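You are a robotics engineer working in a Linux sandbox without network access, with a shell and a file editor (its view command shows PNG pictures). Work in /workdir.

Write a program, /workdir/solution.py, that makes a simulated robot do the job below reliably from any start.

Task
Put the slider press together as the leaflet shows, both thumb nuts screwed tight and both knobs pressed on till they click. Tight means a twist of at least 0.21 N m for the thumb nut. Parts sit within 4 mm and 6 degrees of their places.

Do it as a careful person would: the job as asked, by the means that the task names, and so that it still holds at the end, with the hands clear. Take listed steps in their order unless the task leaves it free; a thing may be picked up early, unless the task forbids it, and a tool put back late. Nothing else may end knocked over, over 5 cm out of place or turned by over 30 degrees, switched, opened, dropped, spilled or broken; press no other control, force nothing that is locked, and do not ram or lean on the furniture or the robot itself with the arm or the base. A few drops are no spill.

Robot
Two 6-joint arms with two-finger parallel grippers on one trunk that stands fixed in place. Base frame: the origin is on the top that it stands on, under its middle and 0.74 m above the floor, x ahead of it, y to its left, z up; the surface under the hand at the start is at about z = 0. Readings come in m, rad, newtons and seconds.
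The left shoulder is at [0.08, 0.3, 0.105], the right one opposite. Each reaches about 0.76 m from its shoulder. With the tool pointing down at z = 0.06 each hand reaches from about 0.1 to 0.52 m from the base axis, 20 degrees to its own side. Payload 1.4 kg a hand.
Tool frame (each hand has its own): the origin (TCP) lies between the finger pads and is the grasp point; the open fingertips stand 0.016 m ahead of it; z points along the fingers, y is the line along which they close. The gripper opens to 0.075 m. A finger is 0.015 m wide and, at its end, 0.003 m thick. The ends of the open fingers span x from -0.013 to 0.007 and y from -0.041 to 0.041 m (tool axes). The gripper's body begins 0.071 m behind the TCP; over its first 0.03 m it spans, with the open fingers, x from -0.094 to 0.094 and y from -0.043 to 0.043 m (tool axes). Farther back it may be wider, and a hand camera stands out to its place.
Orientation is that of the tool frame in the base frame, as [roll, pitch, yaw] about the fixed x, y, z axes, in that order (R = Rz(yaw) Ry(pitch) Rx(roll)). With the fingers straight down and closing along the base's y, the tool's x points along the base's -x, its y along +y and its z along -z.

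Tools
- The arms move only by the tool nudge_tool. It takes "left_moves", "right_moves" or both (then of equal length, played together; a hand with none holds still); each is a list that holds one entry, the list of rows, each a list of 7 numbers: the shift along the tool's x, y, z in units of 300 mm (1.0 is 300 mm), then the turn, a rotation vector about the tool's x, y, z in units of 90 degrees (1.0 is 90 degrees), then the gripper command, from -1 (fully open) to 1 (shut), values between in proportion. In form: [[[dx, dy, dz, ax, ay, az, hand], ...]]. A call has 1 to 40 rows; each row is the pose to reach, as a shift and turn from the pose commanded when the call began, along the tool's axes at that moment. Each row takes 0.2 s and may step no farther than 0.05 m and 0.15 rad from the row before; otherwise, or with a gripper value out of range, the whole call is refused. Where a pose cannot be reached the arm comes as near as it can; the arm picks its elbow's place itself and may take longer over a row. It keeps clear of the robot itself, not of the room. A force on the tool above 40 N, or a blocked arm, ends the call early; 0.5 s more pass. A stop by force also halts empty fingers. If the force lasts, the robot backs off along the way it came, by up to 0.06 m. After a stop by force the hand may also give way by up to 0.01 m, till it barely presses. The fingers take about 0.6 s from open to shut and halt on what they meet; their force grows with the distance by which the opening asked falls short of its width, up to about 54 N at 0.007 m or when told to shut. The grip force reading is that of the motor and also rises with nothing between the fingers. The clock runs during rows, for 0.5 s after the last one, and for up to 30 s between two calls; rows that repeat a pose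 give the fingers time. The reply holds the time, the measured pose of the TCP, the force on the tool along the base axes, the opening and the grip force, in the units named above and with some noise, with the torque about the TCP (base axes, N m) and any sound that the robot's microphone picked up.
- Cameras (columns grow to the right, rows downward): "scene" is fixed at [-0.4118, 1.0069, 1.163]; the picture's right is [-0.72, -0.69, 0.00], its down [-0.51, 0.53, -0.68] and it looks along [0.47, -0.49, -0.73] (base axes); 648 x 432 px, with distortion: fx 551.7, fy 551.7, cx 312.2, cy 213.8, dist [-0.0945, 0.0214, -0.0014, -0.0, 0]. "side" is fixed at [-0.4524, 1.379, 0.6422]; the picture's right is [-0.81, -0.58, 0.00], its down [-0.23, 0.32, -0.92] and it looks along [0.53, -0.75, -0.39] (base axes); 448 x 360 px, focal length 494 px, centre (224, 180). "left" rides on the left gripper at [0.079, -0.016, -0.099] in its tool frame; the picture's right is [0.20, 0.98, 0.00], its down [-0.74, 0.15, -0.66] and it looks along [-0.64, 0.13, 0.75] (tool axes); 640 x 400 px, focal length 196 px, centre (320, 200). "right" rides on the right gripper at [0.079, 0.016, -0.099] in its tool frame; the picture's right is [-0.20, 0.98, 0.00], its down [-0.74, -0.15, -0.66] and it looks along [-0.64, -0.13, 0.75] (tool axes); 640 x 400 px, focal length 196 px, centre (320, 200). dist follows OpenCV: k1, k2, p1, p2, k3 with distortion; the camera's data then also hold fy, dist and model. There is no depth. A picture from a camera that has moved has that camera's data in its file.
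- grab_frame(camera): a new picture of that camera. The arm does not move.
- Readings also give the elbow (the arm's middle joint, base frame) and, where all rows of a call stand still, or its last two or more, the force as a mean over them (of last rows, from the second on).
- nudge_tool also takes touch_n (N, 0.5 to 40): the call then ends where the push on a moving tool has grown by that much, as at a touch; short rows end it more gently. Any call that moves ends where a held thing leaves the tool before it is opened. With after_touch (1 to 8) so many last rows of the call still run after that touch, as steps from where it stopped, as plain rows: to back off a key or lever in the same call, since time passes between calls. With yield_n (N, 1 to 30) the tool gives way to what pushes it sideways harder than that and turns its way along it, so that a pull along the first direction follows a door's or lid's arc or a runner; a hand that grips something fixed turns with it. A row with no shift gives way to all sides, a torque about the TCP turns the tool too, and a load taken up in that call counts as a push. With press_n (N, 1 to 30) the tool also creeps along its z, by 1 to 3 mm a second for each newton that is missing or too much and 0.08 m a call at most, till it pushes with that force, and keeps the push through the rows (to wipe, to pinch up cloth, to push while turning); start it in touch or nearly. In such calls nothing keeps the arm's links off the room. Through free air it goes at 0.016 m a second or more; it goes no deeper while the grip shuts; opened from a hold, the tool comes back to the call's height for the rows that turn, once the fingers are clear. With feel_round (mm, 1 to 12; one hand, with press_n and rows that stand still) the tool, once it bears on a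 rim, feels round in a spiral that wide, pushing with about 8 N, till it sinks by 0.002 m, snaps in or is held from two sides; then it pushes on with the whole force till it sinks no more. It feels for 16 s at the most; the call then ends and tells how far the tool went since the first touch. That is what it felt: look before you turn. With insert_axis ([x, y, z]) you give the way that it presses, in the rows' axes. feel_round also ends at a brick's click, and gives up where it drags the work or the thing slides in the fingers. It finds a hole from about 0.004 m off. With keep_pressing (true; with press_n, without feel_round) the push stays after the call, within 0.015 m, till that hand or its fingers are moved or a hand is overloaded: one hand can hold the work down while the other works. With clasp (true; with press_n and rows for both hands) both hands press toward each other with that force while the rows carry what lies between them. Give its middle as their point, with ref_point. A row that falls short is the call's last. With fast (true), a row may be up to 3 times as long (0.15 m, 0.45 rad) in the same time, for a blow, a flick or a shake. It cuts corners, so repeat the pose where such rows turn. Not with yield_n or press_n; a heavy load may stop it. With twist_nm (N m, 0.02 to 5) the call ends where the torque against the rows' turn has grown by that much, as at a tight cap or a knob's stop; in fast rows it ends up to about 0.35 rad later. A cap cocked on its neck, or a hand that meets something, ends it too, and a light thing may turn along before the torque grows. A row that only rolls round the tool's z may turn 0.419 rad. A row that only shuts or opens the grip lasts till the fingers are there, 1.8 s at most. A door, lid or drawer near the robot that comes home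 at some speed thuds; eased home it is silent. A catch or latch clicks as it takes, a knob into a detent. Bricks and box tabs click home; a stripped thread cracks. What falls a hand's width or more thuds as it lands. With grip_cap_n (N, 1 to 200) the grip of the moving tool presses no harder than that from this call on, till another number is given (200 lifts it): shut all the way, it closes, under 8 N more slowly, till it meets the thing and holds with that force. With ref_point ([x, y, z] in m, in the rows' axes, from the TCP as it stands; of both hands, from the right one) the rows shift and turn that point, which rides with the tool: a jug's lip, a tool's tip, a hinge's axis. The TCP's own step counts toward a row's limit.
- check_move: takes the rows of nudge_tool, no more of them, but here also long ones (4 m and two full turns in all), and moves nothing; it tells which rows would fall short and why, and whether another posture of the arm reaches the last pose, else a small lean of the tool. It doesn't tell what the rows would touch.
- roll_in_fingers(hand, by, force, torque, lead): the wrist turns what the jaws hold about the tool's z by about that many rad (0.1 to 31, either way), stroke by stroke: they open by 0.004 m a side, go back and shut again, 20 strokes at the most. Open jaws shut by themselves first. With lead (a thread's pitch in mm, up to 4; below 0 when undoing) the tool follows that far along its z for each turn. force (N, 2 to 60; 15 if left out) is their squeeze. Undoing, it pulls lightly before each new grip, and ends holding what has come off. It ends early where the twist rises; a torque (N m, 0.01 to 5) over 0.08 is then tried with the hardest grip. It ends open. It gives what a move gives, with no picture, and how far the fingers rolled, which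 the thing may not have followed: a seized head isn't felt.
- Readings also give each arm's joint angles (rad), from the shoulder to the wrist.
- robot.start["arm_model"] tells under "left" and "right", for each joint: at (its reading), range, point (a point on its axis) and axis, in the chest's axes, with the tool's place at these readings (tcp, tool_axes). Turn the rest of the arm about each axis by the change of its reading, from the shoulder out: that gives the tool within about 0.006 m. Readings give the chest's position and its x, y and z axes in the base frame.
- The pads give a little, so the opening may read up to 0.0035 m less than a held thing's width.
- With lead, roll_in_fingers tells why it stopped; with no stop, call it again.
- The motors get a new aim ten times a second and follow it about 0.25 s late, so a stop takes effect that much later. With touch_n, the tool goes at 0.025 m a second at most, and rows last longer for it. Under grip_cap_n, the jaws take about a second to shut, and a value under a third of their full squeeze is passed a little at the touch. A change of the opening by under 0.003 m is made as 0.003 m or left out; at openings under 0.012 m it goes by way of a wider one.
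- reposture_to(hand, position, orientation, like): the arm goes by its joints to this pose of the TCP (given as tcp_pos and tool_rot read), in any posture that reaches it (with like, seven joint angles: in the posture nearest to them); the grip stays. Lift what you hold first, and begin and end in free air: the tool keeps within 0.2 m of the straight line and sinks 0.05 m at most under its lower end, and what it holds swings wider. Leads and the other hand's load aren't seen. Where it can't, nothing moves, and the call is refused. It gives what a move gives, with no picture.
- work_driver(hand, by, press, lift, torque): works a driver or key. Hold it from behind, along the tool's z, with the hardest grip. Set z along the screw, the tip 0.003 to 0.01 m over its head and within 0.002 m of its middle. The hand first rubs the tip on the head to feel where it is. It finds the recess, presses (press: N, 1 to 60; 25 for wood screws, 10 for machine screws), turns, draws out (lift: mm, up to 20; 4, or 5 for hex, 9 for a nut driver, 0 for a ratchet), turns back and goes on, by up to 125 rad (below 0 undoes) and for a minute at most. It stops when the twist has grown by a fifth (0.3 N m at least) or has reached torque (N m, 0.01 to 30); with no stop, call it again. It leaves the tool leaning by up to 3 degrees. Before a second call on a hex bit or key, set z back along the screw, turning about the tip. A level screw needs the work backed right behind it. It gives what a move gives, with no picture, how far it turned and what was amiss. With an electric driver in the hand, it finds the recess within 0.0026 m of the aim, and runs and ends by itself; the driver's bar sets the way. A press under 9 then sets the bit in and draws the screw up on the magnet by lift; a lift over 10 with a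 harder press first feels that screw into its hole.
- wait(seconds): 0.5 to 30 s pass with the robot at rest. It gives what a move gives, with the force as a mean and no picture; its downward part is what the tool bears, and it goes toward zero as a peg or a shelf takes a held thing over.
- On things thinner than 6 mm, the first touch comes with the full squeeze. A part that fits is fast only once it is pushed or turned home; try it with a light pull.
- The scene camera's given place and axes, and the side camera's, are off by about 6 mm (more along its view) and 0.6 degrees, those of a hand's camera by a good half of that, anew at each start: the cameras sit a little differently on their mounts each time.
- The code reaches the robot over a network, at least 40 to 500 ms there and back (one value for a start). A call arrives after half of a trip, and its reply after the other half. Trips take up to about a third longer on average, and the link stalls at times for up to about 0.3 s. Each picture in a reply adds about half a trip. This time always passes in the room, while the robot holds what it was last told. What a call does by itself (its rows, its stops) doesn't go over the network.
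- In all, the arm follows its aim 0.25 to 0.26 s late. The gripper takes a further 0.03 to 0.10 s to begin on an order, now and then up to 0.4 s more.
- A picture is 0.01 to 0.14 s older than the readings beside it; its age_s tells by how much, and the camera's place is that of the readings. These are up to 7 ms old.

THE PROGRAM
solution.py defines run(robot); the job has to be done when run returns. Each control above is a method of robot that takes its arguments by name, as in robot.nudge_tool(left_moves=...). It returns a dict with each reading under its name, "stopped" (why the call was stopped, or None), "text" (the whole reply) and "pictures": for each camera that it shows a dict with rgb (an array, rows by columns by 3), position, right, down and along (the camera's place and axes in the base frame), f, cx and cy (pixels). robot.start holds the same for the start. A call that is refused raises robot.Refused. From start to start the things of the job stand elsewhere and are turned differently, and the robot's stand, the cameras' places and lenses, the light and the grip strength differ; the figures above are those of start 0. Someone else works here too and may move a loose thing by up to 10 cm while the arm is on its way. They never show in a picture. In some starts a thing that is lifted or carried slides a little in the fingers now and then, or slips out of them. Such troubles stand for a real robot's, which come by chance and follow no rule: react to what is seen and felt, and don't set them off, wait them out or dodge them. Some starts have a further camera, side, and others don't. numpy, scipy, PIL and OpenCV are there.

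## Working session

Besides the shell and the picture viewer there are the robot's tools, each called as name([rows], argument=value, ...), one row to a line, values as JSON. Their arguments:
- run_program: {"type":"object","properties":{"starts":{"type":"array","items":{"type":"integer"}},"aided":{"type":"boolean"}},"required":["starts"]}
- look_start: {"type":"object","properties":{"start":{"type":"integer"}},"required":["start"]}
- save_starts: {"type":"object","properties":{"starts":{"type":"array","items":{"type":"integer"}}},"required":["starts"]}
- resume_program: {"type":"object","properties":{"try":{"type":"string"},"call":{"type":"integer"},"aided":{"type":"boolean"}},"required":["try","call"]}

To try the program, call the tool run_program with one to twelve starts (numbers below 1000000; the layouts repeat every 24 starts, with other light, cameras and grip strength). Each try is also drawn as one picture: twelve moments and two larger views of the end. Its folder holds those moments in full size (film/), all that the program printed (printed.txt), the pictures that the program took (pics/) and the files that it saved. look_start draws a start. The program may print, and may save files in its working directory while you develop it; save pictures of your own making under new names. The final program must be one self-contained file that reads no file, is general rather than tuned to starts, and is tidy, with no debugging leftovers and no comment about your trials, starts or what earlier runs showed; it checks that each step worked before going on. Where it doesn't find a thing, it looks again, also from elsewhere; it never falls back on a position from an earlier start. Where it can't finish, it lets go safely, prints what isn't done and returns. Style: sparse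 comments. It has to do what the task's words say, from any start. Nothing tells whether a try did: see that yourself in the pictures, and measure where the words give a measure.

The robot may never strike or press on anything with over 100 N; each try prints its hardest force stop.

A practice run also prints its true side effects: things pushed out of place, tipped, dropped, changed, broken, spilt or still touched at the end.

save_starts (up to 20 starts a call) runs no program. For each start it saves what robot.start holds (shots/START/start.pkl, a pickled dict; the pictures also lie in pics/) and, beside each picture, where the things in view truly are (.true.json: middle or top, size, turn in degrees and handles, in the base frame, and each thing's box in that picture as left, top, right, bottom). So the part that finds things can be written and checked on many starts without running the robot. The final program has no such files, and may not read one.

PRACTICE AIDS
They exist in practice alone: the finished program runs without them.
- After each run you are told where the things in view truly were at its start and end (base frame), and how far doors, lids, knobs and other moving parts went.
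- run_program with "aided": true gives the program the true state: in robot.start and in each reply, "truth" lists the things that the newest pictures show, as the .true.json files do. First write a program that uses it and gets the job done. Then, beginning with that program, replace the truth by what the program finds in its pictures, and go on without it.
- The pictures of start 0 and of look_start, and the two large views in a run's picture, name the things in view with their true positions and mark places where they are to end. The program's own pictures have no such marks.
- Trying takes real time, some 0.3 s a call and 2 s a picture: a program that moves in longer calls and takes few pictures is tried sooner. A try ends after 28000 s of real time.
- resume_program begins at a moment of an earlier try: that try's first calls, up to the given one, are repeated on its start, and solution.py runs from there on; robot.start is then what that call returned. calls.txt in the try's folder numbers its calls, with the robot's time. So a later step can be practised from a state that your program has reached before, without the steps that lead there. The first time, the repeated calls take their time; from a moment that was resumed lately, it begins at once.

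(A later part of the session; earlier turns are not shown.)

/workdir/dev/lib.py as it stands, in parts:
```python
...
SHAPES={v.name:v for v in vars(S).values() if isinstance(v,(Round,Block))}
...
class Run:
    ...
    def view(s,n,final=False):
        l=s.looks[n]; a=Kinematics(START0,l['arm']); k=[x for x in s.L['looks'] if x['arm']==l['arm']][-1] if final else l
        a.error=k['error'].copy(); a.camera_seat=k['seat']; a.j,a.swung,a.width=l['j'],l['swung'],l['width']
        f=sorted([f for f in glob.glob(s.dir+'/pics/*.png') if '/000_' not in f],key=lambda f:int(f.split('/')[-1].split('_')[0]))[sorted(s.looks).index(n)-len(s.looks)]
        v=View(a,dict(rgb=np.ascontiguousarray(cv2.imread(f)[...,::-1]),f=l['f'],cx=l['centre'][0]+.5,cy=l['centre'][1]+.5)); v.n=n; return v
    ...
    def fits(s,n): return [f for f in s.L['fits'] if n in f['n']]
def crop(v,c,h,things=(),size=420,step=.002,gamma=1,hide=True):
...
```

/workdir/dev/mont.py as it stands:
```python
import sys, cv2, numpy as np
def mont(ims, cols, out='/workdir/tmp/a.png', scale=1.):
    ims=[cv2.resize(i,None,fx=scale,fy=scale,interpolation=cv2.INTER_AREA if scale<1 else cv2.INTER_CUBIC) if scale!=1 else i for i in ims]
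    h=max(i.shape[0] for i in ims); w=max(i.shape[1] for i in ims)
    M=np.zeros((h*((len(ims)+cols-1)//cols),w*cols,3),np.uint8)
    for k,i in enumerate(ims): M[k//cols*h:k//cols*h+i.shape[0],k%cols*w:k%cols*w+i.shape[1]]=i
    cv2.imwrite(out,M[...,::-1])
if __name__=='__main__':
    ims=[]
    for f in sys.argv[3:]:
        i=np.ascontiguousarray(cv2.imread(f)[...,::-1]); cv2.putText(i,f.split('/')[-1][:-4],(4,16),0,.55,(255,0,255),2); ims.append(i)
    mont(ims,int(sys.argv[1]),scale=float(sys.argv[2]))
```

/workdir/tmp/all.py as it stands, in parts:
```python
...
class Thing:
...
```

View /workdir/runs/023_start60/film.png

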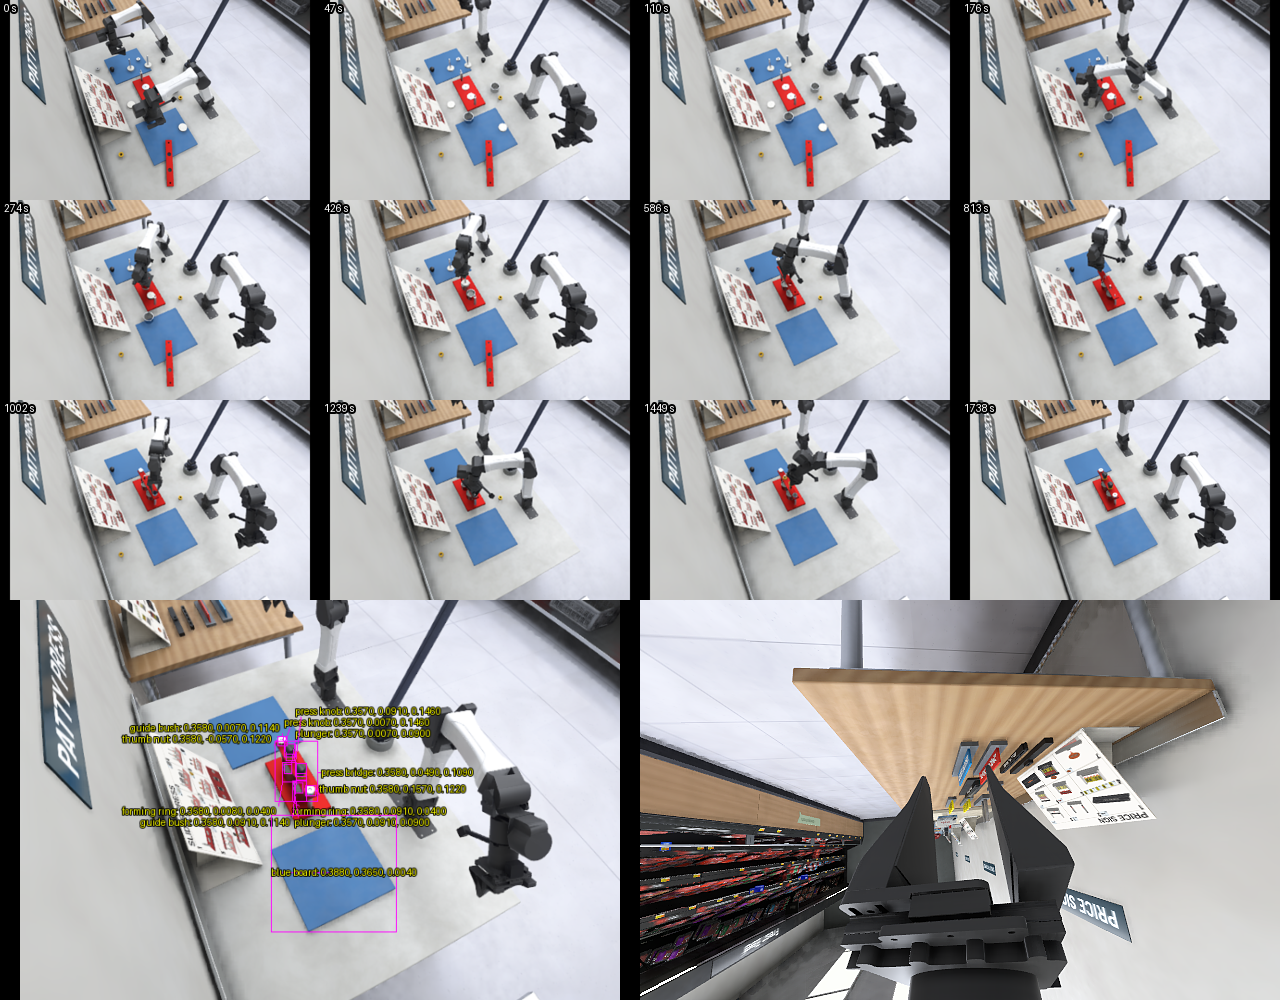

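```bash
cd /workdir; cat runs/023_start60/log.txt | cut -c1-170 | tail -n +230 | grep -v " press \[\| held \[\| settle " | head -190
```

```text
 290   530 move left bridge@[453.7 512.2  12.1]t3 cost 0.8 steep 12 at [0.  0.  8.5] open 0.052 cpu 0
 290   530 close_on left bridge@[453.7 512.2  12.1]t3 cost 0.8 steep 12 at [0.  0.  8.5] open 0.052
 294   540  still bridge True [0.94] [-0.2 -0.7 -1.  -0.4 -0.2 -0. ] true-est [0.3 1.  1.9] t3
 296   541  still bridge True [0.93] [-0.1  0.3  0.2 -0.3 -0.3  0. ] true-est [0.4 0.7 1.7] t3
 301   554  grip 0 -> 35.5 50.3
 303   556 insert left bridge
 306   564  SIGHT [ -2.3   4.8 145.6] tilt [-8.7 -1. ] true-est [0.3 0.3 0.5] t9 F [-3.4, 3.5, -4.2]
 312   579  SIGHT [ -0.8   0.7 147.4] tilt [-7.3  0.2] true-est [-0.4 -1.7 -0.3] t7 F [2.6, -2.7, -0.7]
 318   593  SIGHT [  0.3   0.2 143.1] tilt [-7.4  0.1] true-est [ 0.4 -2.2 -1.1] t7 F [-0.7, 0.0, -3.0]
 320   597  SIGHT [  0.4  -2.3 137. ] tilt [-3.4  0.4] true-est [ 0.  -1.7 -1. ] t3 F [0.0, 0.0, -2.1]
 326   611  SIGHT [  0.2   0.6 131.2] tilt [-1.9  0. ] true-est [-1.  -2.6 -0.2] t2 F [-0.1, 0.8, -2.4]
 328   614  SIGHT [  0.4   3.7 123.5] tilt [-0.1 -1.5] true-est [-0.4 -4.6 -3.5] t1 F [5.2, -3.4, 0.4]
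 330   621  SIGHT [  0.9   1.1 103.3] tilt [-0.4  0.1] true-est [-0.9 -2.1 -0.3] t1 F [2.1, -1.6, 1.5]
 331   622  leave left bridge@[360.1  46.1 109. ]t0 bridge
 332   623   grip 44 -> 44.2 0.0
 334   625   LOCATE [0.91, 0.78] [  0.8   0.9 103.1] tilt [-0.4  0.2] true-est [-0.8 -1.9 -0.1] t0
 334   625 === advance bridge
 334   625 === advance right thumb nut
 334   625 move right thumb nut@[ 299.3 -260.6   17.2]t0 cost 0.4 steep 15 at [ 0.   0.  10.5] open 0.045 cpu 1
 334   625 close_on right thumb nut@[ 299.3 -260.6   17.2]t0 cost 0.4 steep 15 at [ 0.   0.  10.5] open 0.045
 338   637  still thumb nut True [0.81] [-1.4 -0.3  0.   0.  -0.  -0. ] true-est [ 1.4 -0.1  0.6] t0
 340   638  still thumb nut True [0.65] [-0.5 -0.4  0.1  0.  -0.1  0. ] true-est [1.8 0.3 0.5] t0
 345   651  grip 0 -> 28.3 49.8
 347   652 insert right right thumb nut
 349   656  SIGHT [   0.2 -107.8  141.3] tilt [1.4 1.1] true-est [-0.3 -0.3 -1.8] t1 F [-3.8, -2.9, -2.4]
 355   670  SIGHT [  -1.7 -105.4  132.9] tilt [0.9 0.5] true-est [ 0.6 -0.6 -1.4] t1 F [-0.7, -0.9, -1.6]
 361   685  SIGHT [  -0.1 -104.9  133.2] tilt [0.2 0.1] true-est [ 1.1 -0.1 -1.7] t2 F [0.2, -0.4, 0.2]
 366   695  SIGHT [  -0.6 -106.1  132.7] tilt [0. 0.] true-est [ 1.6  0.1 -2.2] t2 F [-2.1, -2.2, -3.1]
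 368   699  SIGHT [  -1.7 -107.   124.8] tilt [1.4 0.9] true-est [ 1.5 -0.1 -2.3] t0 F [-3.4, -2.8, -2.7]
 370   702  SIGHT [  -1.9 -107.4  124.8] tilt [1.2 0.8] true-est [ 1.8  0.3 -2.3] t0 F [1.8, 1.5, 2.9]
 372   704  SIGHT [  -2.1 -107.5  124.7] tilt [1.4 1.1] true-est [ 1.9  0.4 -2.2] t0 F [2.1, 0.5, 3.5]
 374   707  SIGHT [  -1.9 -107.5  124.7] tilt [1.3 0.8] true-est [ 1.7  0.3 -2.2] t0 F [-5.5, -1.0, -2.5]
 376   710  SIGHT [  -1.9 -107.2  124.5] tilt [0.9 0.8] true-est [ 1.7  0.1 -1.9] t0 F [4.9, 3.5, 4.9]
 377   712  leave right thumb nut@[355.6 -62.1 131.8]t0 right thumb nut
 378   713   grip 37 -> 37.2 0.1
 380   714   LOCATE [0.42, 0.74] [  -1.  -106.7  124. ] tilt [-0.  -0.4] true-est [ 1.  -0.3 -1.5] t0
 380   714 === advance right thumb nut
 380   714 tighten right thumb nut
 380   714  close_on right thumb nut@[356.5 -61.6 131.8]t0 cost 0.0 steep 15 at [ 0.   0.  10.5] open 0.038
 382   717   still thumb nut True [0.74] [ 1.9 -1.3  0.1  0.  -0.  -0. ] true-est [-1.   0.9 -0.1] t0
 384   718   still thumb nut True [0.75] [-0.4 -0.3  0.1  0.1  0.  -0. ] true-est [-0.6  1.3 -0.2] t0
 389   731   grip 0 -> 28.3 50.0
 390   731  SIGHT [   0.6 -107.8  124.1] tilt [-0.3  1. ] true-est [-0.5  0.6 -1.6] t0 F [-1.5, -1.9, -0.2]
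 392   733  grip 0 -> 28.3 49.7
 394   739  grip 37 -> 37.2 0.0
 397   745  grip 0 -> 28.0 50.0
 399   751  grip 37 -> 37.0 0.1
 402   757  grip 0 -> 28.0 49.9
 404   764  grip 37 -> 37.0 0.0
 407   770  grip 0 -> 28.0 49.8
 409   776  grip 37 -> 37.0 0.1
 412   783  grip 0 -> 28.0 50.0
 414   789  grip 37 -> 37.0 0.0
 417   796  grip 0 -> 28.3 49.7
 419   802  grip 37 -> 37.0 0.1
 422   808  grip 0 -> 28.3 50.1
 424   814  grip 37 -> 37.0 0.2
 427   820  grip 0 -> 28.0 50.2
 429   827  grip 37 -> 37.0 0.1
 432   833  grip 0 -> 28.0 50.3
 434   839  grip 37 -> 37.0 0.0
 437   846  grip 0 -> 28.0 50.1
 439   852  grip 37 -> 37.0 0.1
 442   858  grip 0 -> 28.3 50.4
 444   864  grip 37 -> 37.0 0.1
 447   870  grip 0 -> 28.3 50.4
 449   876  grip 37 -> 37.0 0.1
 452   882  grip 0 -> 28.0 49.9
 454   889  grip 37 -> 37.0 0.1
 457   896  grip 0 -> 28.3 50.3
 459   902  grip 37 -> 37.0 0.1
 462   908  grip 0 -> 28.3 49.6
 464   915  grip 37 -> 37.0 0.0
 467   921  grip 0 -> 28.0 50.2
 469   927  grip 37 -> 37.0 0.1
 472   933  grip 0 -> 28.0 50.5
 474   940  grip 37 -> 37.0 0.0
 477   946  grip 0 -> 28.0 50.0
 479   952  grip 37 -> 37.0 0.1
 482   958  grip 0 -> 28.3 50.3
 483   960  !! nudge_tool stopped in row 4 (right hand): the torque grew by the amount asked; the commanded pose is now the measured one {'stopped in row 4 (right hand)':
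 487   965  leave right thumb nut@[357.5 -60.9 124.3]t0 right thumb nut
 488   966   grip 37 -> 37.2 0.2
 490   967   LOCATE [0.94, 0.73] [  -0.1 -107.   116.2] tilt [-0.3 -0.7] true-est [ 0.1  0.1 -1.7] t0
 490   967 === advance left thumb nut
 490   967 move right thumb nut@[ 604.7 -319.3    9.2]t0 cost 2.5 steep 38 at [ 0.   0.  10.5] open 0.045 cpu 0
 490   967 close_on right thumb nut@[ 604.7 -319.3    9.2]t0 cost 2.5 steep 38 at [ 0.   0.  10.5] open 0.045
 492   971  still thumb nut True [0.65] [-2.3 -0.1  0.   0.  -0.  -0. ] true-est [ 4.  -0.5  0.5] t0
 494   973  still thumb nut True [0.61] [-1.3  0.8 -0.3  0.   0.1  0. ] true-est [ 5.2 -1.2  0.9] t0
 502   995  grip 0 -> 28.0 50.2
 504   997 insert right left thumb nut
 506  1002  SIGHT [  1.  106.6 139.4] tilt [ 0.3 -0.6] true-est [ 0.   0.5 -0.9] t1 F [0.2, 1.0, -0.7]
 512  1016  SIGHT [  1.  105.3 132.2] tilt [-0.1  0.6] true-est [-1.   0.6 -0.7] t0 F [0.9, 0.0, 0.7]
 515  1020  SIGHT [ -0.6 105.7 133.1] tilt [0.1 0.2] true-est [-0.4  0.3 -0.6] t0 F [0.6, 3.7, 0.7]
 517  1024  SIGHT [  0.1 105.8 123.2] tilt [-0.4  0.1] true-est [-0.1  1.2 -0.7] t0 F [0.3, 0.0, 1.1]
 518  1025  leave right thumb nut@[361.  150.9 131.8]t0 left thumb nut
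 519  1026   grip 37 -> 37.0 0.0
 521  1028   LOCATE [0.27, 0.7] [  0.5 106.8 122.7] tilt [-0.2  0.3] true-est [-0.5  0.2 -0.2] t0
 521  1028 === advance left thumb nut
 521  1028 tighten left thumb nut
 521  1028  close_on left thumb nut@[361.4 151.8 131.8]t0 cost 0.0 steep 15 at [ 0.   0.  10.5] open 0.038
 525  1040   still thumb nut True [0.74] [-1.3 -1.9  0.   0.  -0.  -0. ] true-est [ 0.8  2.1 -0. ] t0
 527  1041   still thumb nut True [0.74] [ 0.8  1.   0.1  0.  -0.  -0. ] true-est [ 0.1  1.1 -0.1] t0
 534  1060   grip 0 -> 28.8 50.0
 535  1060  SIGHT [  1.8 108.4 121.5] tilt [-0.7 -0.6] true-est [-1.7 -1.3  1. ] t0 F [1.3, -0.6, 1.7]
 537  1062  grip 0 -> 28.8 50.1
 540  1068  grip 38 -> 37.7 0.0
 544  1076  grip 0 -> 29.0 50.0
 547  1083  grip 38 -> 38.0 0.1
 551  1090  grip 0 -> 28.5 49.9
 554  1097  grip 38 -> 38.5 0.0
 558  1104  grip 0 -> 28.5 49.5
 561  1111  grip 38 -> 38.5 0.0
 565  1118  grip 0 -> 29.0 50.2
 568  1125  grip 38 -> 38.0 0.0
 572  1132  grip 0 -> 28.8 50.5
 575  1141  grip 38 -> 37.7 0.1
 579  1148  grip 0 -> 28.3 49.8
 582  1155  grip 38 -> 38.2 0.0
 586  1162  grip 0 -> 28.8 49.9
 589  1169  grip 38 -> 37.5 0.1
 593  1176  grip 0 -> 29.0 50.0
 596  1184  grip 38 -> 38.0 0.0
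 600  1190  grip 0 -> 28.5 50.1
 603  1197  grip 38 -> 37.5 0.1
 607  1204  grip 0 -> 28.3 50.4
 610  1212  grip 38 -> 38.2 0.0
 614  1219  grip 0 -> 28.8 49.6
 617  1226  grip 38 -> 37.7 0.0
 621  1234  grip 0 -> 29.0 50.3
 624  1241  grip 38 -> 38.0 0.0
 628  1248  grip 0 -> 28.5 50.2
 631  1255  grip 38 -> 38.5 0.1
 635  1262  grip 0 -> 28.5 50.2
 638  1269  grip 38 -> 38.5 0.1
 642  1276  grip 0 -> 28.8 50.3
 645  1283  grip 38 -> 38.0 0.1
 649  1290  grip 0 -> 28.8 49.4
 652  1297  grip 38 -> 37.7 0.1
 656  1304  grip 0 -> 28.5 49.8
 657  1306  !! nudge_tool stopped in row 3 (left hand): the torque grew by the amount asked; the commanded pose is now the measured one {'stopped in row 3 (left hand)': '
 660  1309  leave left thumb nut@[360.9 151.  124.3]t0 left thumb nut
 661  1310   grip 37 -> 37.2 0.0
 663  1312   LOCATE [0.63, 0.75] [  0.9 107.3 115.1] tilt [-0.3 -0.1] true-est [-0.9 -0.2 -0.6] t0
 663  1312 === advance right bush
 663  1312 move right bush@[190.  181.5  13.6]t0 cost 0.7 steep 22 at [ 0.  0. 19.] open 0.043 cpu 1
 663  1312 close_on right bush@[190.  181.5  13.6]t0 cost 0.7 steep 22 at [ 0.  0. 19.] open 0.043
 667  1324  still bush True [0.81] [-1.6 -0.2 -0.1  0.  -0.   0. ] true-est [2.  0.5 0.4] t0
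 669  1325  still bush True [0.73] [ 1.7 -0.1 -0.2  0.1 -0.1  0. ] true-est [0.3 0.5 0.6] t0
 674  1338  grip 0 -> 26.5 50.0
 676  1339 insert right right bush
 678  1342  SIGHT [  1.3 -37.7 152.3] tilt [ 0.2 -0.1] true-est [-3.3 -3.2  1.7] t1 F [-5.1, -3.4, -5.0]
 681  1347  SIGHT [ -0.  -41.4 147. ] tilt [-0.1 -0.1] true-est [-3.9 -2.5  2. ] t1 F [0.6, 1.1, 1.3]
 683  1351  SIGHT [  1.2 -41.3 132.9] tilt [0. 0.] true-est [-3.2 -2.7  2.1] t1 F [3.6, 3.8, 4.8]
 685  1357  SIGHT [  0.8 -40.  113. ] tilt [-0.6 -0.5] true-est [-3.7 -2.9  2. ] t1 F [0.6, 0.1, -0.9]
 686  1358  leave right bush@[359.4   5.  127.9]t0 right bush
 687  1359   grip 36 -> 35.5 0.0
 689  1360   LOCATE [0.6, 0.63] [ -0.3 -42.1 113.4] tilt [ 0.1 -0.5] true-est [-0.7 -0.8 -0.4] t2
 689  1360 === advance right bush
 689  1360 press_home right bush
 689  1360  close_on left bush@[358.2   2.9 127.9]t0 cost 0.0 steep 23 at [ 0.  0. 22.] open 0.036
 693  1371   still bush True [0.71] [-1.2  0.8  0.  -0.  -0.1  0. ] true-est [ 0.6 -1.6 -1. ] t2
 695  1372   still bush True [0.64] [-0.1  0.8 -0.  -0.  -0.   0. ] true-est [ 0.7 -2.4 -1. ] t2
 701  1388   grip 0 -> 26.5 49.9
 702  1388  SIGHT [  2.  -42.1 111.7] tilt [-0.7  0.6] true-est [-1.9 -0.   1.3] t1 F [0.2, 0.6, -0.1]
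 704  1394  bear 8 None F [4.9, -4.3, 9.6] [  0.3 -43.4 108.2] tilt [-0.  -0.5]
 705  1397  bear 14 None F [0.2, 0.7, 11.9] [ -0.1 -42.4 103.5] tilt [ 0.2 -0.9]
 706  1400  bear 20 None F [0.8, -0.4, 17.6] [ -1.1 -41.8  99.4] tilt [ 0.2 -1.1]
 707  1402  bear 25 None F [-0.4, 0.3, 22.5] [ -2.5 -40.   94.8] tilt [ 0.6 -1.3]
 708  1404  bear 25 None F [1.2, -0.1, 24.2] [ -2.5 -40.   93.1] tilt [ 0.6 -1.2]
 710  1409  SIGHT [  1.8 -42.4 102.3] tilt [ 0.2 -0.1] true-est [-1.8 -0.6  0.7] t1 F [-2.6, 2.7, -0.5]
 710  1409  leave left bush@[358.5   3.1 117.9]t0 right bush
 711  1410   grip 36 -> 35.5 0.1
 713  1412   LOCATE [0.66, 0.68] [ -0.6 -40.7 104.3] tilt [-0.6  0.5] true-est [ 0.7 -2.4 -1.3] t1
 713  1412 === advance left bush
 713  1412 move left bush@[673.2 357.5  13.5]t0 cost 2.7 steep 45 at [ 0.  0. 19.] open 0.043 cpu 0
 713  1412 close_on left bush@[673.2 357.5  13.5]t0 cost 2.7 steep 45 at [ 0.  0. 19.] open 0.043
 715  1416  still bush True [0.7] [-2.1 -0.6 -0.1  0.  -0.   0. ] true-est [4.2 0.2 0.5] t0
 717  1417  still bush True [0.48] [ 1.8 -0.8 -0.6 -0.   0.   0. ] true-est [2.4 0.9 1.1] t0
 725  1440  grip 0 -> 27.0 49.8
 727  1441 insert left left bush
 729  1446  SIGHT [  6.9  41.4 152. ] tilt [-2.7  1.7] true-est [-5.3  1.2  1. ] t3 F [5.8, -4.6, 3.9]
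 735  1461  SIGHT [  1.   42.9 147.5] tilt [ 1.4 -0.6] true-est [-5.3  1.2  1.5] t0 F [-0.8, -0.1, -1.3]
 737  1465  SIGHT [  2.2  41.4 136.2] tilt [ 0.6 -0.4] true-est [-4.3  1.7  0.8] t2 F [0.5, -0.7, -0.5]
 739  1472  SIGHT [  2.5  41.  114.1] tilt [-1.1  0.9] true-est [-4.3  0.8  0.9] t3 F [-0.9, 1.3, -0.5]
 740  1473  leave left bush@[362.4  86.  127.9]t0 left bush
 741  1474   grip 36 -> 36.0 0.0
 743  1476   LOCATE [0.93, 0.63] [  2.4  40.8 112.6] tilt [0.4 0.1] true-est [-2.4  0.1  0.4] t1
 743  1476 === advance left bush
 743  1476 press_home left bush
```

```bash
cd /workdir; awk '$1>=640 && $1<=800' runs/023_start59/log.txt | cut -c1-150 | grep -v " press \[\| settle " | head -90
```

```text
 640  1335  grip 37 -> 37.3 0.2
 644  1342  grip 0 -> 28.4 53.2
 647  1350  grip 37 -> 37.3 0.1
 651  1357  grip 0 -> 29.0 52.8
 654  1364  grip 37 -> 37.8 0.1
 658  1372  grip 0 -> 28.8 52.6
 659  1377  !! nudge_tool stopped in row 18 (right hand): the torque grew by the amount asked; the commanded pose is now the measured one {'stopped in
 663  1382  leave right thumb nut@[ 361.2 -155.6  124.3]t0 right thumb nut
 664  1383   grip 38 -> 37.6 0.2
 666  1385   LOCATE [0.69, 0.79] [  -0.7 -106.7  116.1] tilt [-0.6  0.2] true-est [ 0.8 -0.3 -1.6] t0
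 666  1385 === advance left bush
 666  1385 move left bush@[377.3 416.8  21.8]t0 cost 0.7 steep 23 at [ 0.  0. 19.] open 0.043 cpu 1
 666  1385 close_on left bush@[377.3 416.8  21.8]t0 cost 0.7 steep 23 at [ 0.  0. 19.] open 0.043
 669  1393  still bush True [0.7] [-1.4  0.1 -0.1  0.  -0.  -0. ] true-est [1.6 0.6 0.2] t0
 671  1394  still bush True [0.63] [-0.1 -1.5 -0.1 -0.  -0.1 -0. ] true-est [1.7 2.1 0.3] t0
 679  1417  grip 0 -> 25.9 53.3
 681  1419 held [0.68] 0.68 1 [-2.2  0.1  2.7  0.   1.1 -0.1] w 25.9
 681  1419 insert left left bush
 683  1423  held [0.68] 0.68 1 [-1.1  0.3  1.  -0.  -1.5  0. ] w 25.9
 683  1423  SIGHT [  3.2  41.6 154.1] tilt [-1.   1.4] true-est [-3.   2.1  1.9] t1 F [0.5, 1.4, -1.7]
 689  1438  held [0.64] 0.64 1 [-0.2  0.2  0.4 -0.   0.2 -0. ] w 25.9
 689  1438  SIGHT [ -0.4  41.9 144.4] tilt [ 0.5 -0.3] true-est [-3.7  2.1  2.6] t1 F [1.8, -1.7, 1.3]
 691  1442  held [0.61] 0.61 1 [ 0.3  0.   0.  -0.   0.6  0.1] w 25.9
 691  1442  SIGHT [  0.6  41.3 133.5] tilt [ 0.2 -0.5] true-est [-3.7  1.8  2.5] t0 F [2.5, -0.9, 0.6]
 693  1448  held [0.72] 0.72 1 [ 0.2  0.  -0.3 -0.   0.2  0. ] w 25.9
 693  1448  SIGHT [  2.4  40.6 112. ] tilt [ 0.1 -0.1] true-est [-3.4  2.4  2. ] t0 F [2.1, -3.1, 1.5]
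 694  1449  leave left bush@[363.4  -9.  127.9]t0 left bush
 695  1450   grip 35 -> 34.9 0.0
 697  1452   LOCATE [0.36, 0.26] False False
 697  1452 PRINT left bush: a bush does not sit on its seat
 697  1452 recover Lost('a bush does not sit on its seat') 1
 698  1453  grip 44 -> 43.9 0.0
 700  1456  grip 47 -> 46.6 0.2
 701  1457  inspect bush@[363.4  -9.  127.9]t0
 710  1475   now bush@[288.3 189.8  21.7]t0 1.12 true-est [ 0.4 -0.5  0.2] t0
 710  1475   missing ['bush']
 710  1475  survey
 769  1564   inspect knob@[ 565.3 -495.1   17.8]t52
 776  1591    now knob@[ 377.8 -384.1   28.1]t0 1.01 true-est [-0.1 -0.2  0.9] t0
 776  1591    now knob@[ 558.7 -494.6   20. ]t0 0.61 true-est [1.8 0.9 1. ] t0
 776  1591    missing ['bush']
 776  1591   part bush@[288.3 189.6  21.8]t0 1.13 true-est [1.7 0.2 0.1] t0
 776  1591   part knob@[ 377.8 -384.1   28.1]t0 1.01 true-est [-0.1 -0.2  0.9] t0
 776  1591   part knob@[ 558.7 -494.6   20. ]t0 0.61 true-est [1.8 0.9 1. ] t0
 776  1591   missing ['bush']
 776  1591  (survey cpu 19)
 776  1591 (recover cpu 27)
 776  1591 === advance left bush
 776  1591 move left bush@[288.3 189.6  21.8]t0 cost 0.7 steep 22 at [ 0.  0. 19.] open 0.043 cpu 1
 776  1591 close_on left bush@[288.3 189.6  21.8]t0 cost 0.7 steep 22 at [ 0.  0. 19.] open 0.043
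 779  1603  still bush True [0.71] [-0.5  0.8  0.1 -0.  -0.1  0. ] true-est [ 2.2 -0.6  0. ] t0
 781  1604  still bush True [0.61] [ 0.8 -0.5  0.1 -0.  -0.1 -0. ] true-est [ 1.5 -0.  -0.1] t0
 786  1618  grip 0 -> 26.6 53.0
 788  1619 held [0.75] 0.75 1 [-1.3  0.2  2.   0.   1.3 -0.2] w 26.6
 788  1619 insert left left bush
 790  1623  held [0.66] 0.66 1 [-1.3  0.2  1.1 -0.  -1.5  0.1] w 26.6
 790  1623  SIGHT [  4.3  41.7 154.8] tilt [-1.3  1.2] true-est [-3.   2.   2.2] t1 F [-1.9, 1.2, 0.6]
 796  1638  held [0.66] 0.66 1 [-0.4  0.1  0.6 -0.  -0.3 -0. ] w 26.6
 796  1638  SIGHT [  0.1  42.8 145.8] tilt [ 0.1 -0. ] true-est [-3.2  2.2  2.2] t1 F [-7.2, 8.1, -6.4]
 798  1642  held [0.57] 0.57 28 [ 0.6  0.1 -0.1 -0.   1.1 -0. ] w 26.6
 798  1642  SIGHT [  1.2  41.4 133.2] tilt [ 0.6 -0.7] true-est [-3.3  1.7  2.8] t1 F [-2.4, 2.6, -3.0]
 800  1648  held [0.6] 0.6 1 [-0.3 -0.1  0.1  0.  -0.4 -0.1] w 26.6
 800  1648  SIGHT [  1.9  40.  122.7] tilt [-1.5  1.5] true-est [-3.6  2.7  2.3] t2 F [6.4, -7.0, 8.0]
```

```bash
cd /workdir; awk '$1>=800 && $1<=812' runs/023_start59/log.txt | cut -c1-150 | grep -v " settle " | head -30; cd dev; cat > t_v.py <<'EOF'
from lib import *
# usage: t_v.py run half n[:k] ...   crop about the k-th fit of look n
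R=Run(sys.argv[1]); h=float(sys.argv[2]); ims=[]
for a in sys.argv[3:]:
    n,k=(a.split(':')+['0'])[:2]; n,k=int(n),int(k)
    v=R.view(n); f=R.fits(n)[k]; th=[Thing(SHAPES[a],T) for a,_,T in f['things']]
    ims+= [crop(v,th[0].middle,h,[],size=400),crop(v,th[0].middle,h,th,size=400)]
while len(ims)%4: ims.append(ims[0]*0)
cv2.imwrite('../tmp/a.png',np.vstack([np.hstack(ims[i:i+4]) for i in range(0,len(ims),4)])[...,::-1])
EOF
python3 t_v.py 023_start59 .035 681 693 697:1 800
```

```text
 800  1648  held [0.6] 0.6 1 [-0.3 -0.1  0.1  0.  -0.4 -0.1] w 26.6
 800  1648  press [0.38] [-1.   1.4  0.5  0.1 -0.1  0.5]
 800  1648  SIGHT [  1.9  40.  122.7] tilt [-1.5  1.5] true-est [-3.6  2.7  2.3] t2 F [6.4, -7.0, 8.0]
 802  1652  held [0.63] 0.63 1 [ 0.  -0.   0.   0.  -0.  -0.1] w 26.6
 802  1652  press [0.38] [-2.1  0.4  0.4  0.1 -0.   0.2]
 802  1652  SIGHT [  1.6  40.4 122.7] tilt [-1.3  1.3] true-est [-3.4  2.3  2.3] t2 F [2.8, -2.2, 6.0]
 804  1656  held [0.58] 0.58 28 [-0.3 -0.   0.4  0.  -0.  -0.1] w 26.6
 804  1656  press [0.38] [-1.6  0.7  0.2  0.1 -0.1  0.3]
 804  1656  SIGHT [  2.3  39.8 122.6] tilt [-1.3  1.1] true-est [-4.   3.   2.4] t2 F [2.5, -2.7, 6.6]
 806  1660  held [0.62] 0.62 1 [ 0.1 -0.1 -0.1  0.1  0.2 -0.2] w 26.6
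 806  1660  press [0.43] [-1.1  1.   0.2  0.  -0.1  0.3]
 806  1660  SIGHT [  1.7  40.3 122.7] tilt [-1.4  1.2] true-est [-3.4  2.5  2.3] t2 F [-4.7, 5.7, -0.8]
 808  1665  held [0.61] 0.61 1 [-0.  -0.1  0.2  0.   0.2 -0.1] w 26.6
 808  1665  press [0.39] [-1.   1.3 -0.   0.1 -0.1  0.3]
 808  1665  SIGHT [  1.8  40.5 122.5] tilt [-1.2  1.2] true-est [-3.5  3.3  2.5] t2 F [-2.7, 2.9, 0.3]
 810  1669  held [0.6] 0.6 1 [ 0.  -0.  -0.1  0.  -0.1 -0.1] w 26.6
 810  1669  press [0.38] [-1.2  0.9  0.1  0.1  0.   0.3]
 810  1669  SIGHT [  1.7  40.2 122.5] tilt [-1.3  1.3] true-est [-3.5  2.5  2.5] t2 F [-1.5, 1.0, 2.9]
 810  1669 PRINT left bush: the bush does not go down
 810  1669 recover Trouble('the bush does not go down') 2
 811  1671  put_down left 
```

View /workdir/tmp/a.png

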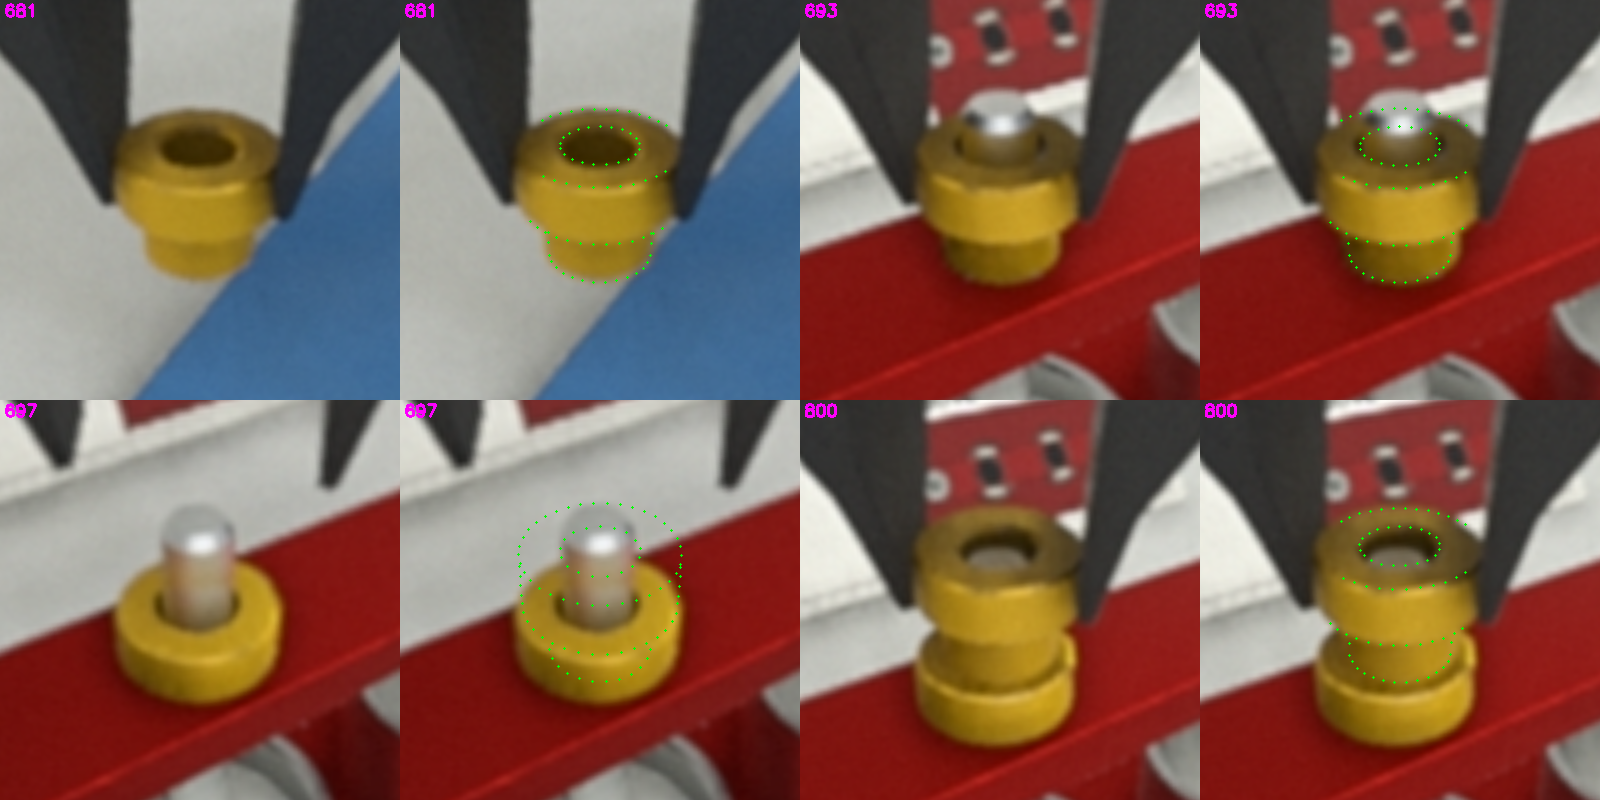

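```bash
cd /workdir; awk '$1>=760' runs/023_start60/log.txt | cut -c1-150 | grep "SIGHT\|bear\|!!\|LOCATE\|===" | head -50; cd dev;  python3 t_v.py 023_start60 .028 349 380:1 506 663:1 786 790 795 800:1 2>&1 | tail -3
```

```text
 760  1506  SIGHT [  9.3  36.4 100. ] tilt [-8.3  4.9] true-est [-7.7  3.6  3.2] t1 F [3.9, -0.5, 2.3]
 763  1509   LOCATE [0.66, 0.69] [ -0.5  41.9 104.5] tilt [-0.8  0. ] true-est [ 0.7 -0.9 -1.5] t1
 763  1509 === advance right knob
 778  1538  SIGHT [ -1.8 -43.2 150.6] tilt [ 0.9 -0.4] true-est [-3.5  0.3  3.4] t2 F [5.5, -6.2, 3.1]
 784  1553  SIGHT [  1.1 -40.3 147.5] tilt [-0.1  0. ] true-est [-4.1  1.3  3.5] t1 F [-1.8, 0.8, -1.9]
 789  1563  SIGHT [ -0.2 -40.3 147.3] tilt [ 0. -0.] true-est [-3.8  0.3  3.7] t1 F [0.3, -0.4, 0.1]
 791  1567  SIGHT [  1.1 -42.4 139.6] tilt [-0.8  0.6] true-est [-4.8  1.2  3.4] t0 F [-1.4, 1.5, -0.7]
 793  1571  SIGHT [  1.8 -41.5 139.5] tilt [-1.5  1.2] true-est [-4.4  1.2  3.5] t0 F [5.7, -6.0, 9.0]
 795  1575  SIGHT [  0.8 -40.5 139.4] tilt [-1.   0.9] true-est [-4.5  1.2  3.6] t0 F [3.1, -3.8, 5.9]
 797  1579  SIGHT [  3.3 -42.7 132. ] tilt [-0.6  0.5] true-est [-4.1  0.6  3. ] t1 F [-3.6, 3.6, -5.9]
 801  1583   LOCATE [0.57, 0.66] [  1.1 -41.7 128.4] tilt [-0.9  0.7] true-est [-1.9 -0.5  1.7] t0
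 801  1583 === advance right knob
 812  1601  SIGHT [  1.7 -43.1 127.8] tilt [-0.8  0.4] true-est [-2.4 -0.   3.2] t1 F [-1.3, 0.8, 0.7]
 814  1607  bear 8 None F [-0.9, 1.0, 5.3] [  1.2 -44.  125.9] tilt [-0.2 -0.3]
 815  1610  bear 14 None F [0.2, 0.1, 12.7] [  0.7 -43.7 124.8] tilt [-0.  -0.4]
 816  1613  !! nudge_tool None {'heard': 'snap'}
 816  1613  bear 20 None F [-0.6, 0.2, 18.6] [  0.1 -42.5 123. ] tilt [ 0.1 -0.6]
 818  1618  SIGHT [  3.  -43.9 126.9] tilt [-0.1  0.1] true-est [-3.   0.8  3.1] t1 F [-1.5, 1.5, -2.0]
 821  1621   LOCATE [0.6, 0.65] [  1.1 -42.  127.2] tilt [-0.7  0.7] true-est [-1.9 -1.2  1.8] t0
 821  1621 === advance left knob
 835  1650  SIGHT [  3.6  42.  155.2] tilt [-0.6  0. ] true-est [-4.4 -4.   2.8] t0 F [4.4, 5.8, 3.8]
 841  1664  SIGHT [  2.   43.2 146.6] tilt [ 0.1 -0. ] true-est [-5.  -4.2  3.4] t1 F [3.2, 4.1, 2.6]
 847  1678  SIGHT [  1.8  42.2 146.2] tilt [0.1 0.1] true-est [-4.8 -4.2  3.8] t1 F [0.5, -0.8, 0.1]
 849  1682  SIGHT [  2.5  43.8 139.4] tilt [-0.7 -0.5] true-est [-5.3 -4.6  3.6] t0 F [-2.7, -3.8, -2.3]
 851  1685  SIGHT [  3.7  44.3 130.9] tilt [-0.8 -0.3] true-est [-4.4 -4.2  3.1] t0 F [-2.9, -2.8, -2.3]
 855  1689   LOCATE [0.47, 0.68] [  2.6  42.8 127.8] tilt [-0.5 -0.5] true-est [-2.4 -1.7  2.2] t0
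 855  1689 === advance left knob
 866  1711  SIGHT [  1.9  40.1 128.4] tilt [-0.3  0.6] true-est [-2.8 -0.3  1.6] t0 F [-0.9, 0.7, 0.1]
 868  1717  bear 8 None F [0.4, -0.3, 7.1] [  1.1  40.8 127.4] tilt [-0.5 -0.3]
 869  1720  bear 14 None F [0.3, -1.0, 13.8] [  0.6  40.7 126.6] tilt [-0.6 -0.3]
 870  1723  bear 20 None F [-1.3, 0.5, 17.8] [ -0.1  42.2 125.7] tilt [-0.4 -0.4]
 871  1726  !! nudge_tool None {'heard': 'snap'}
 871  1726  bear 25 None F [-0.1, 0.6, 21.7] [ -2.4  43.2 119.9] tilt [ 0.5 -1.1]
 873  1731  SIGHT [  3.4  39.4 126.6] tilt [-0.4  0.3] true-est [-3.3  0.6  2.4] t1 F [-1.4, 0.6, 0.1]
 876  1734   LOCATE [0.73, 0.67] [  1.9  40.8 126.8] tilt [-0.6  0.5] true-est [-2.7  0.   2.2] t0
    l=s.looks[n]; a=Kinematics(START0,l['arm']); k=[x for x in s.L['looks'] if x['arm']==l['arm']][-1] if final else l
      ~~~~~~~^^^
KeyError: 786
```

```bash
cd /workdir/dev;  python3 t_v.py 023_start60 .028 349 380:1 506 663:1 778 841 821:1 760 2>&1 | tail -3
```

```text
(no output)
```

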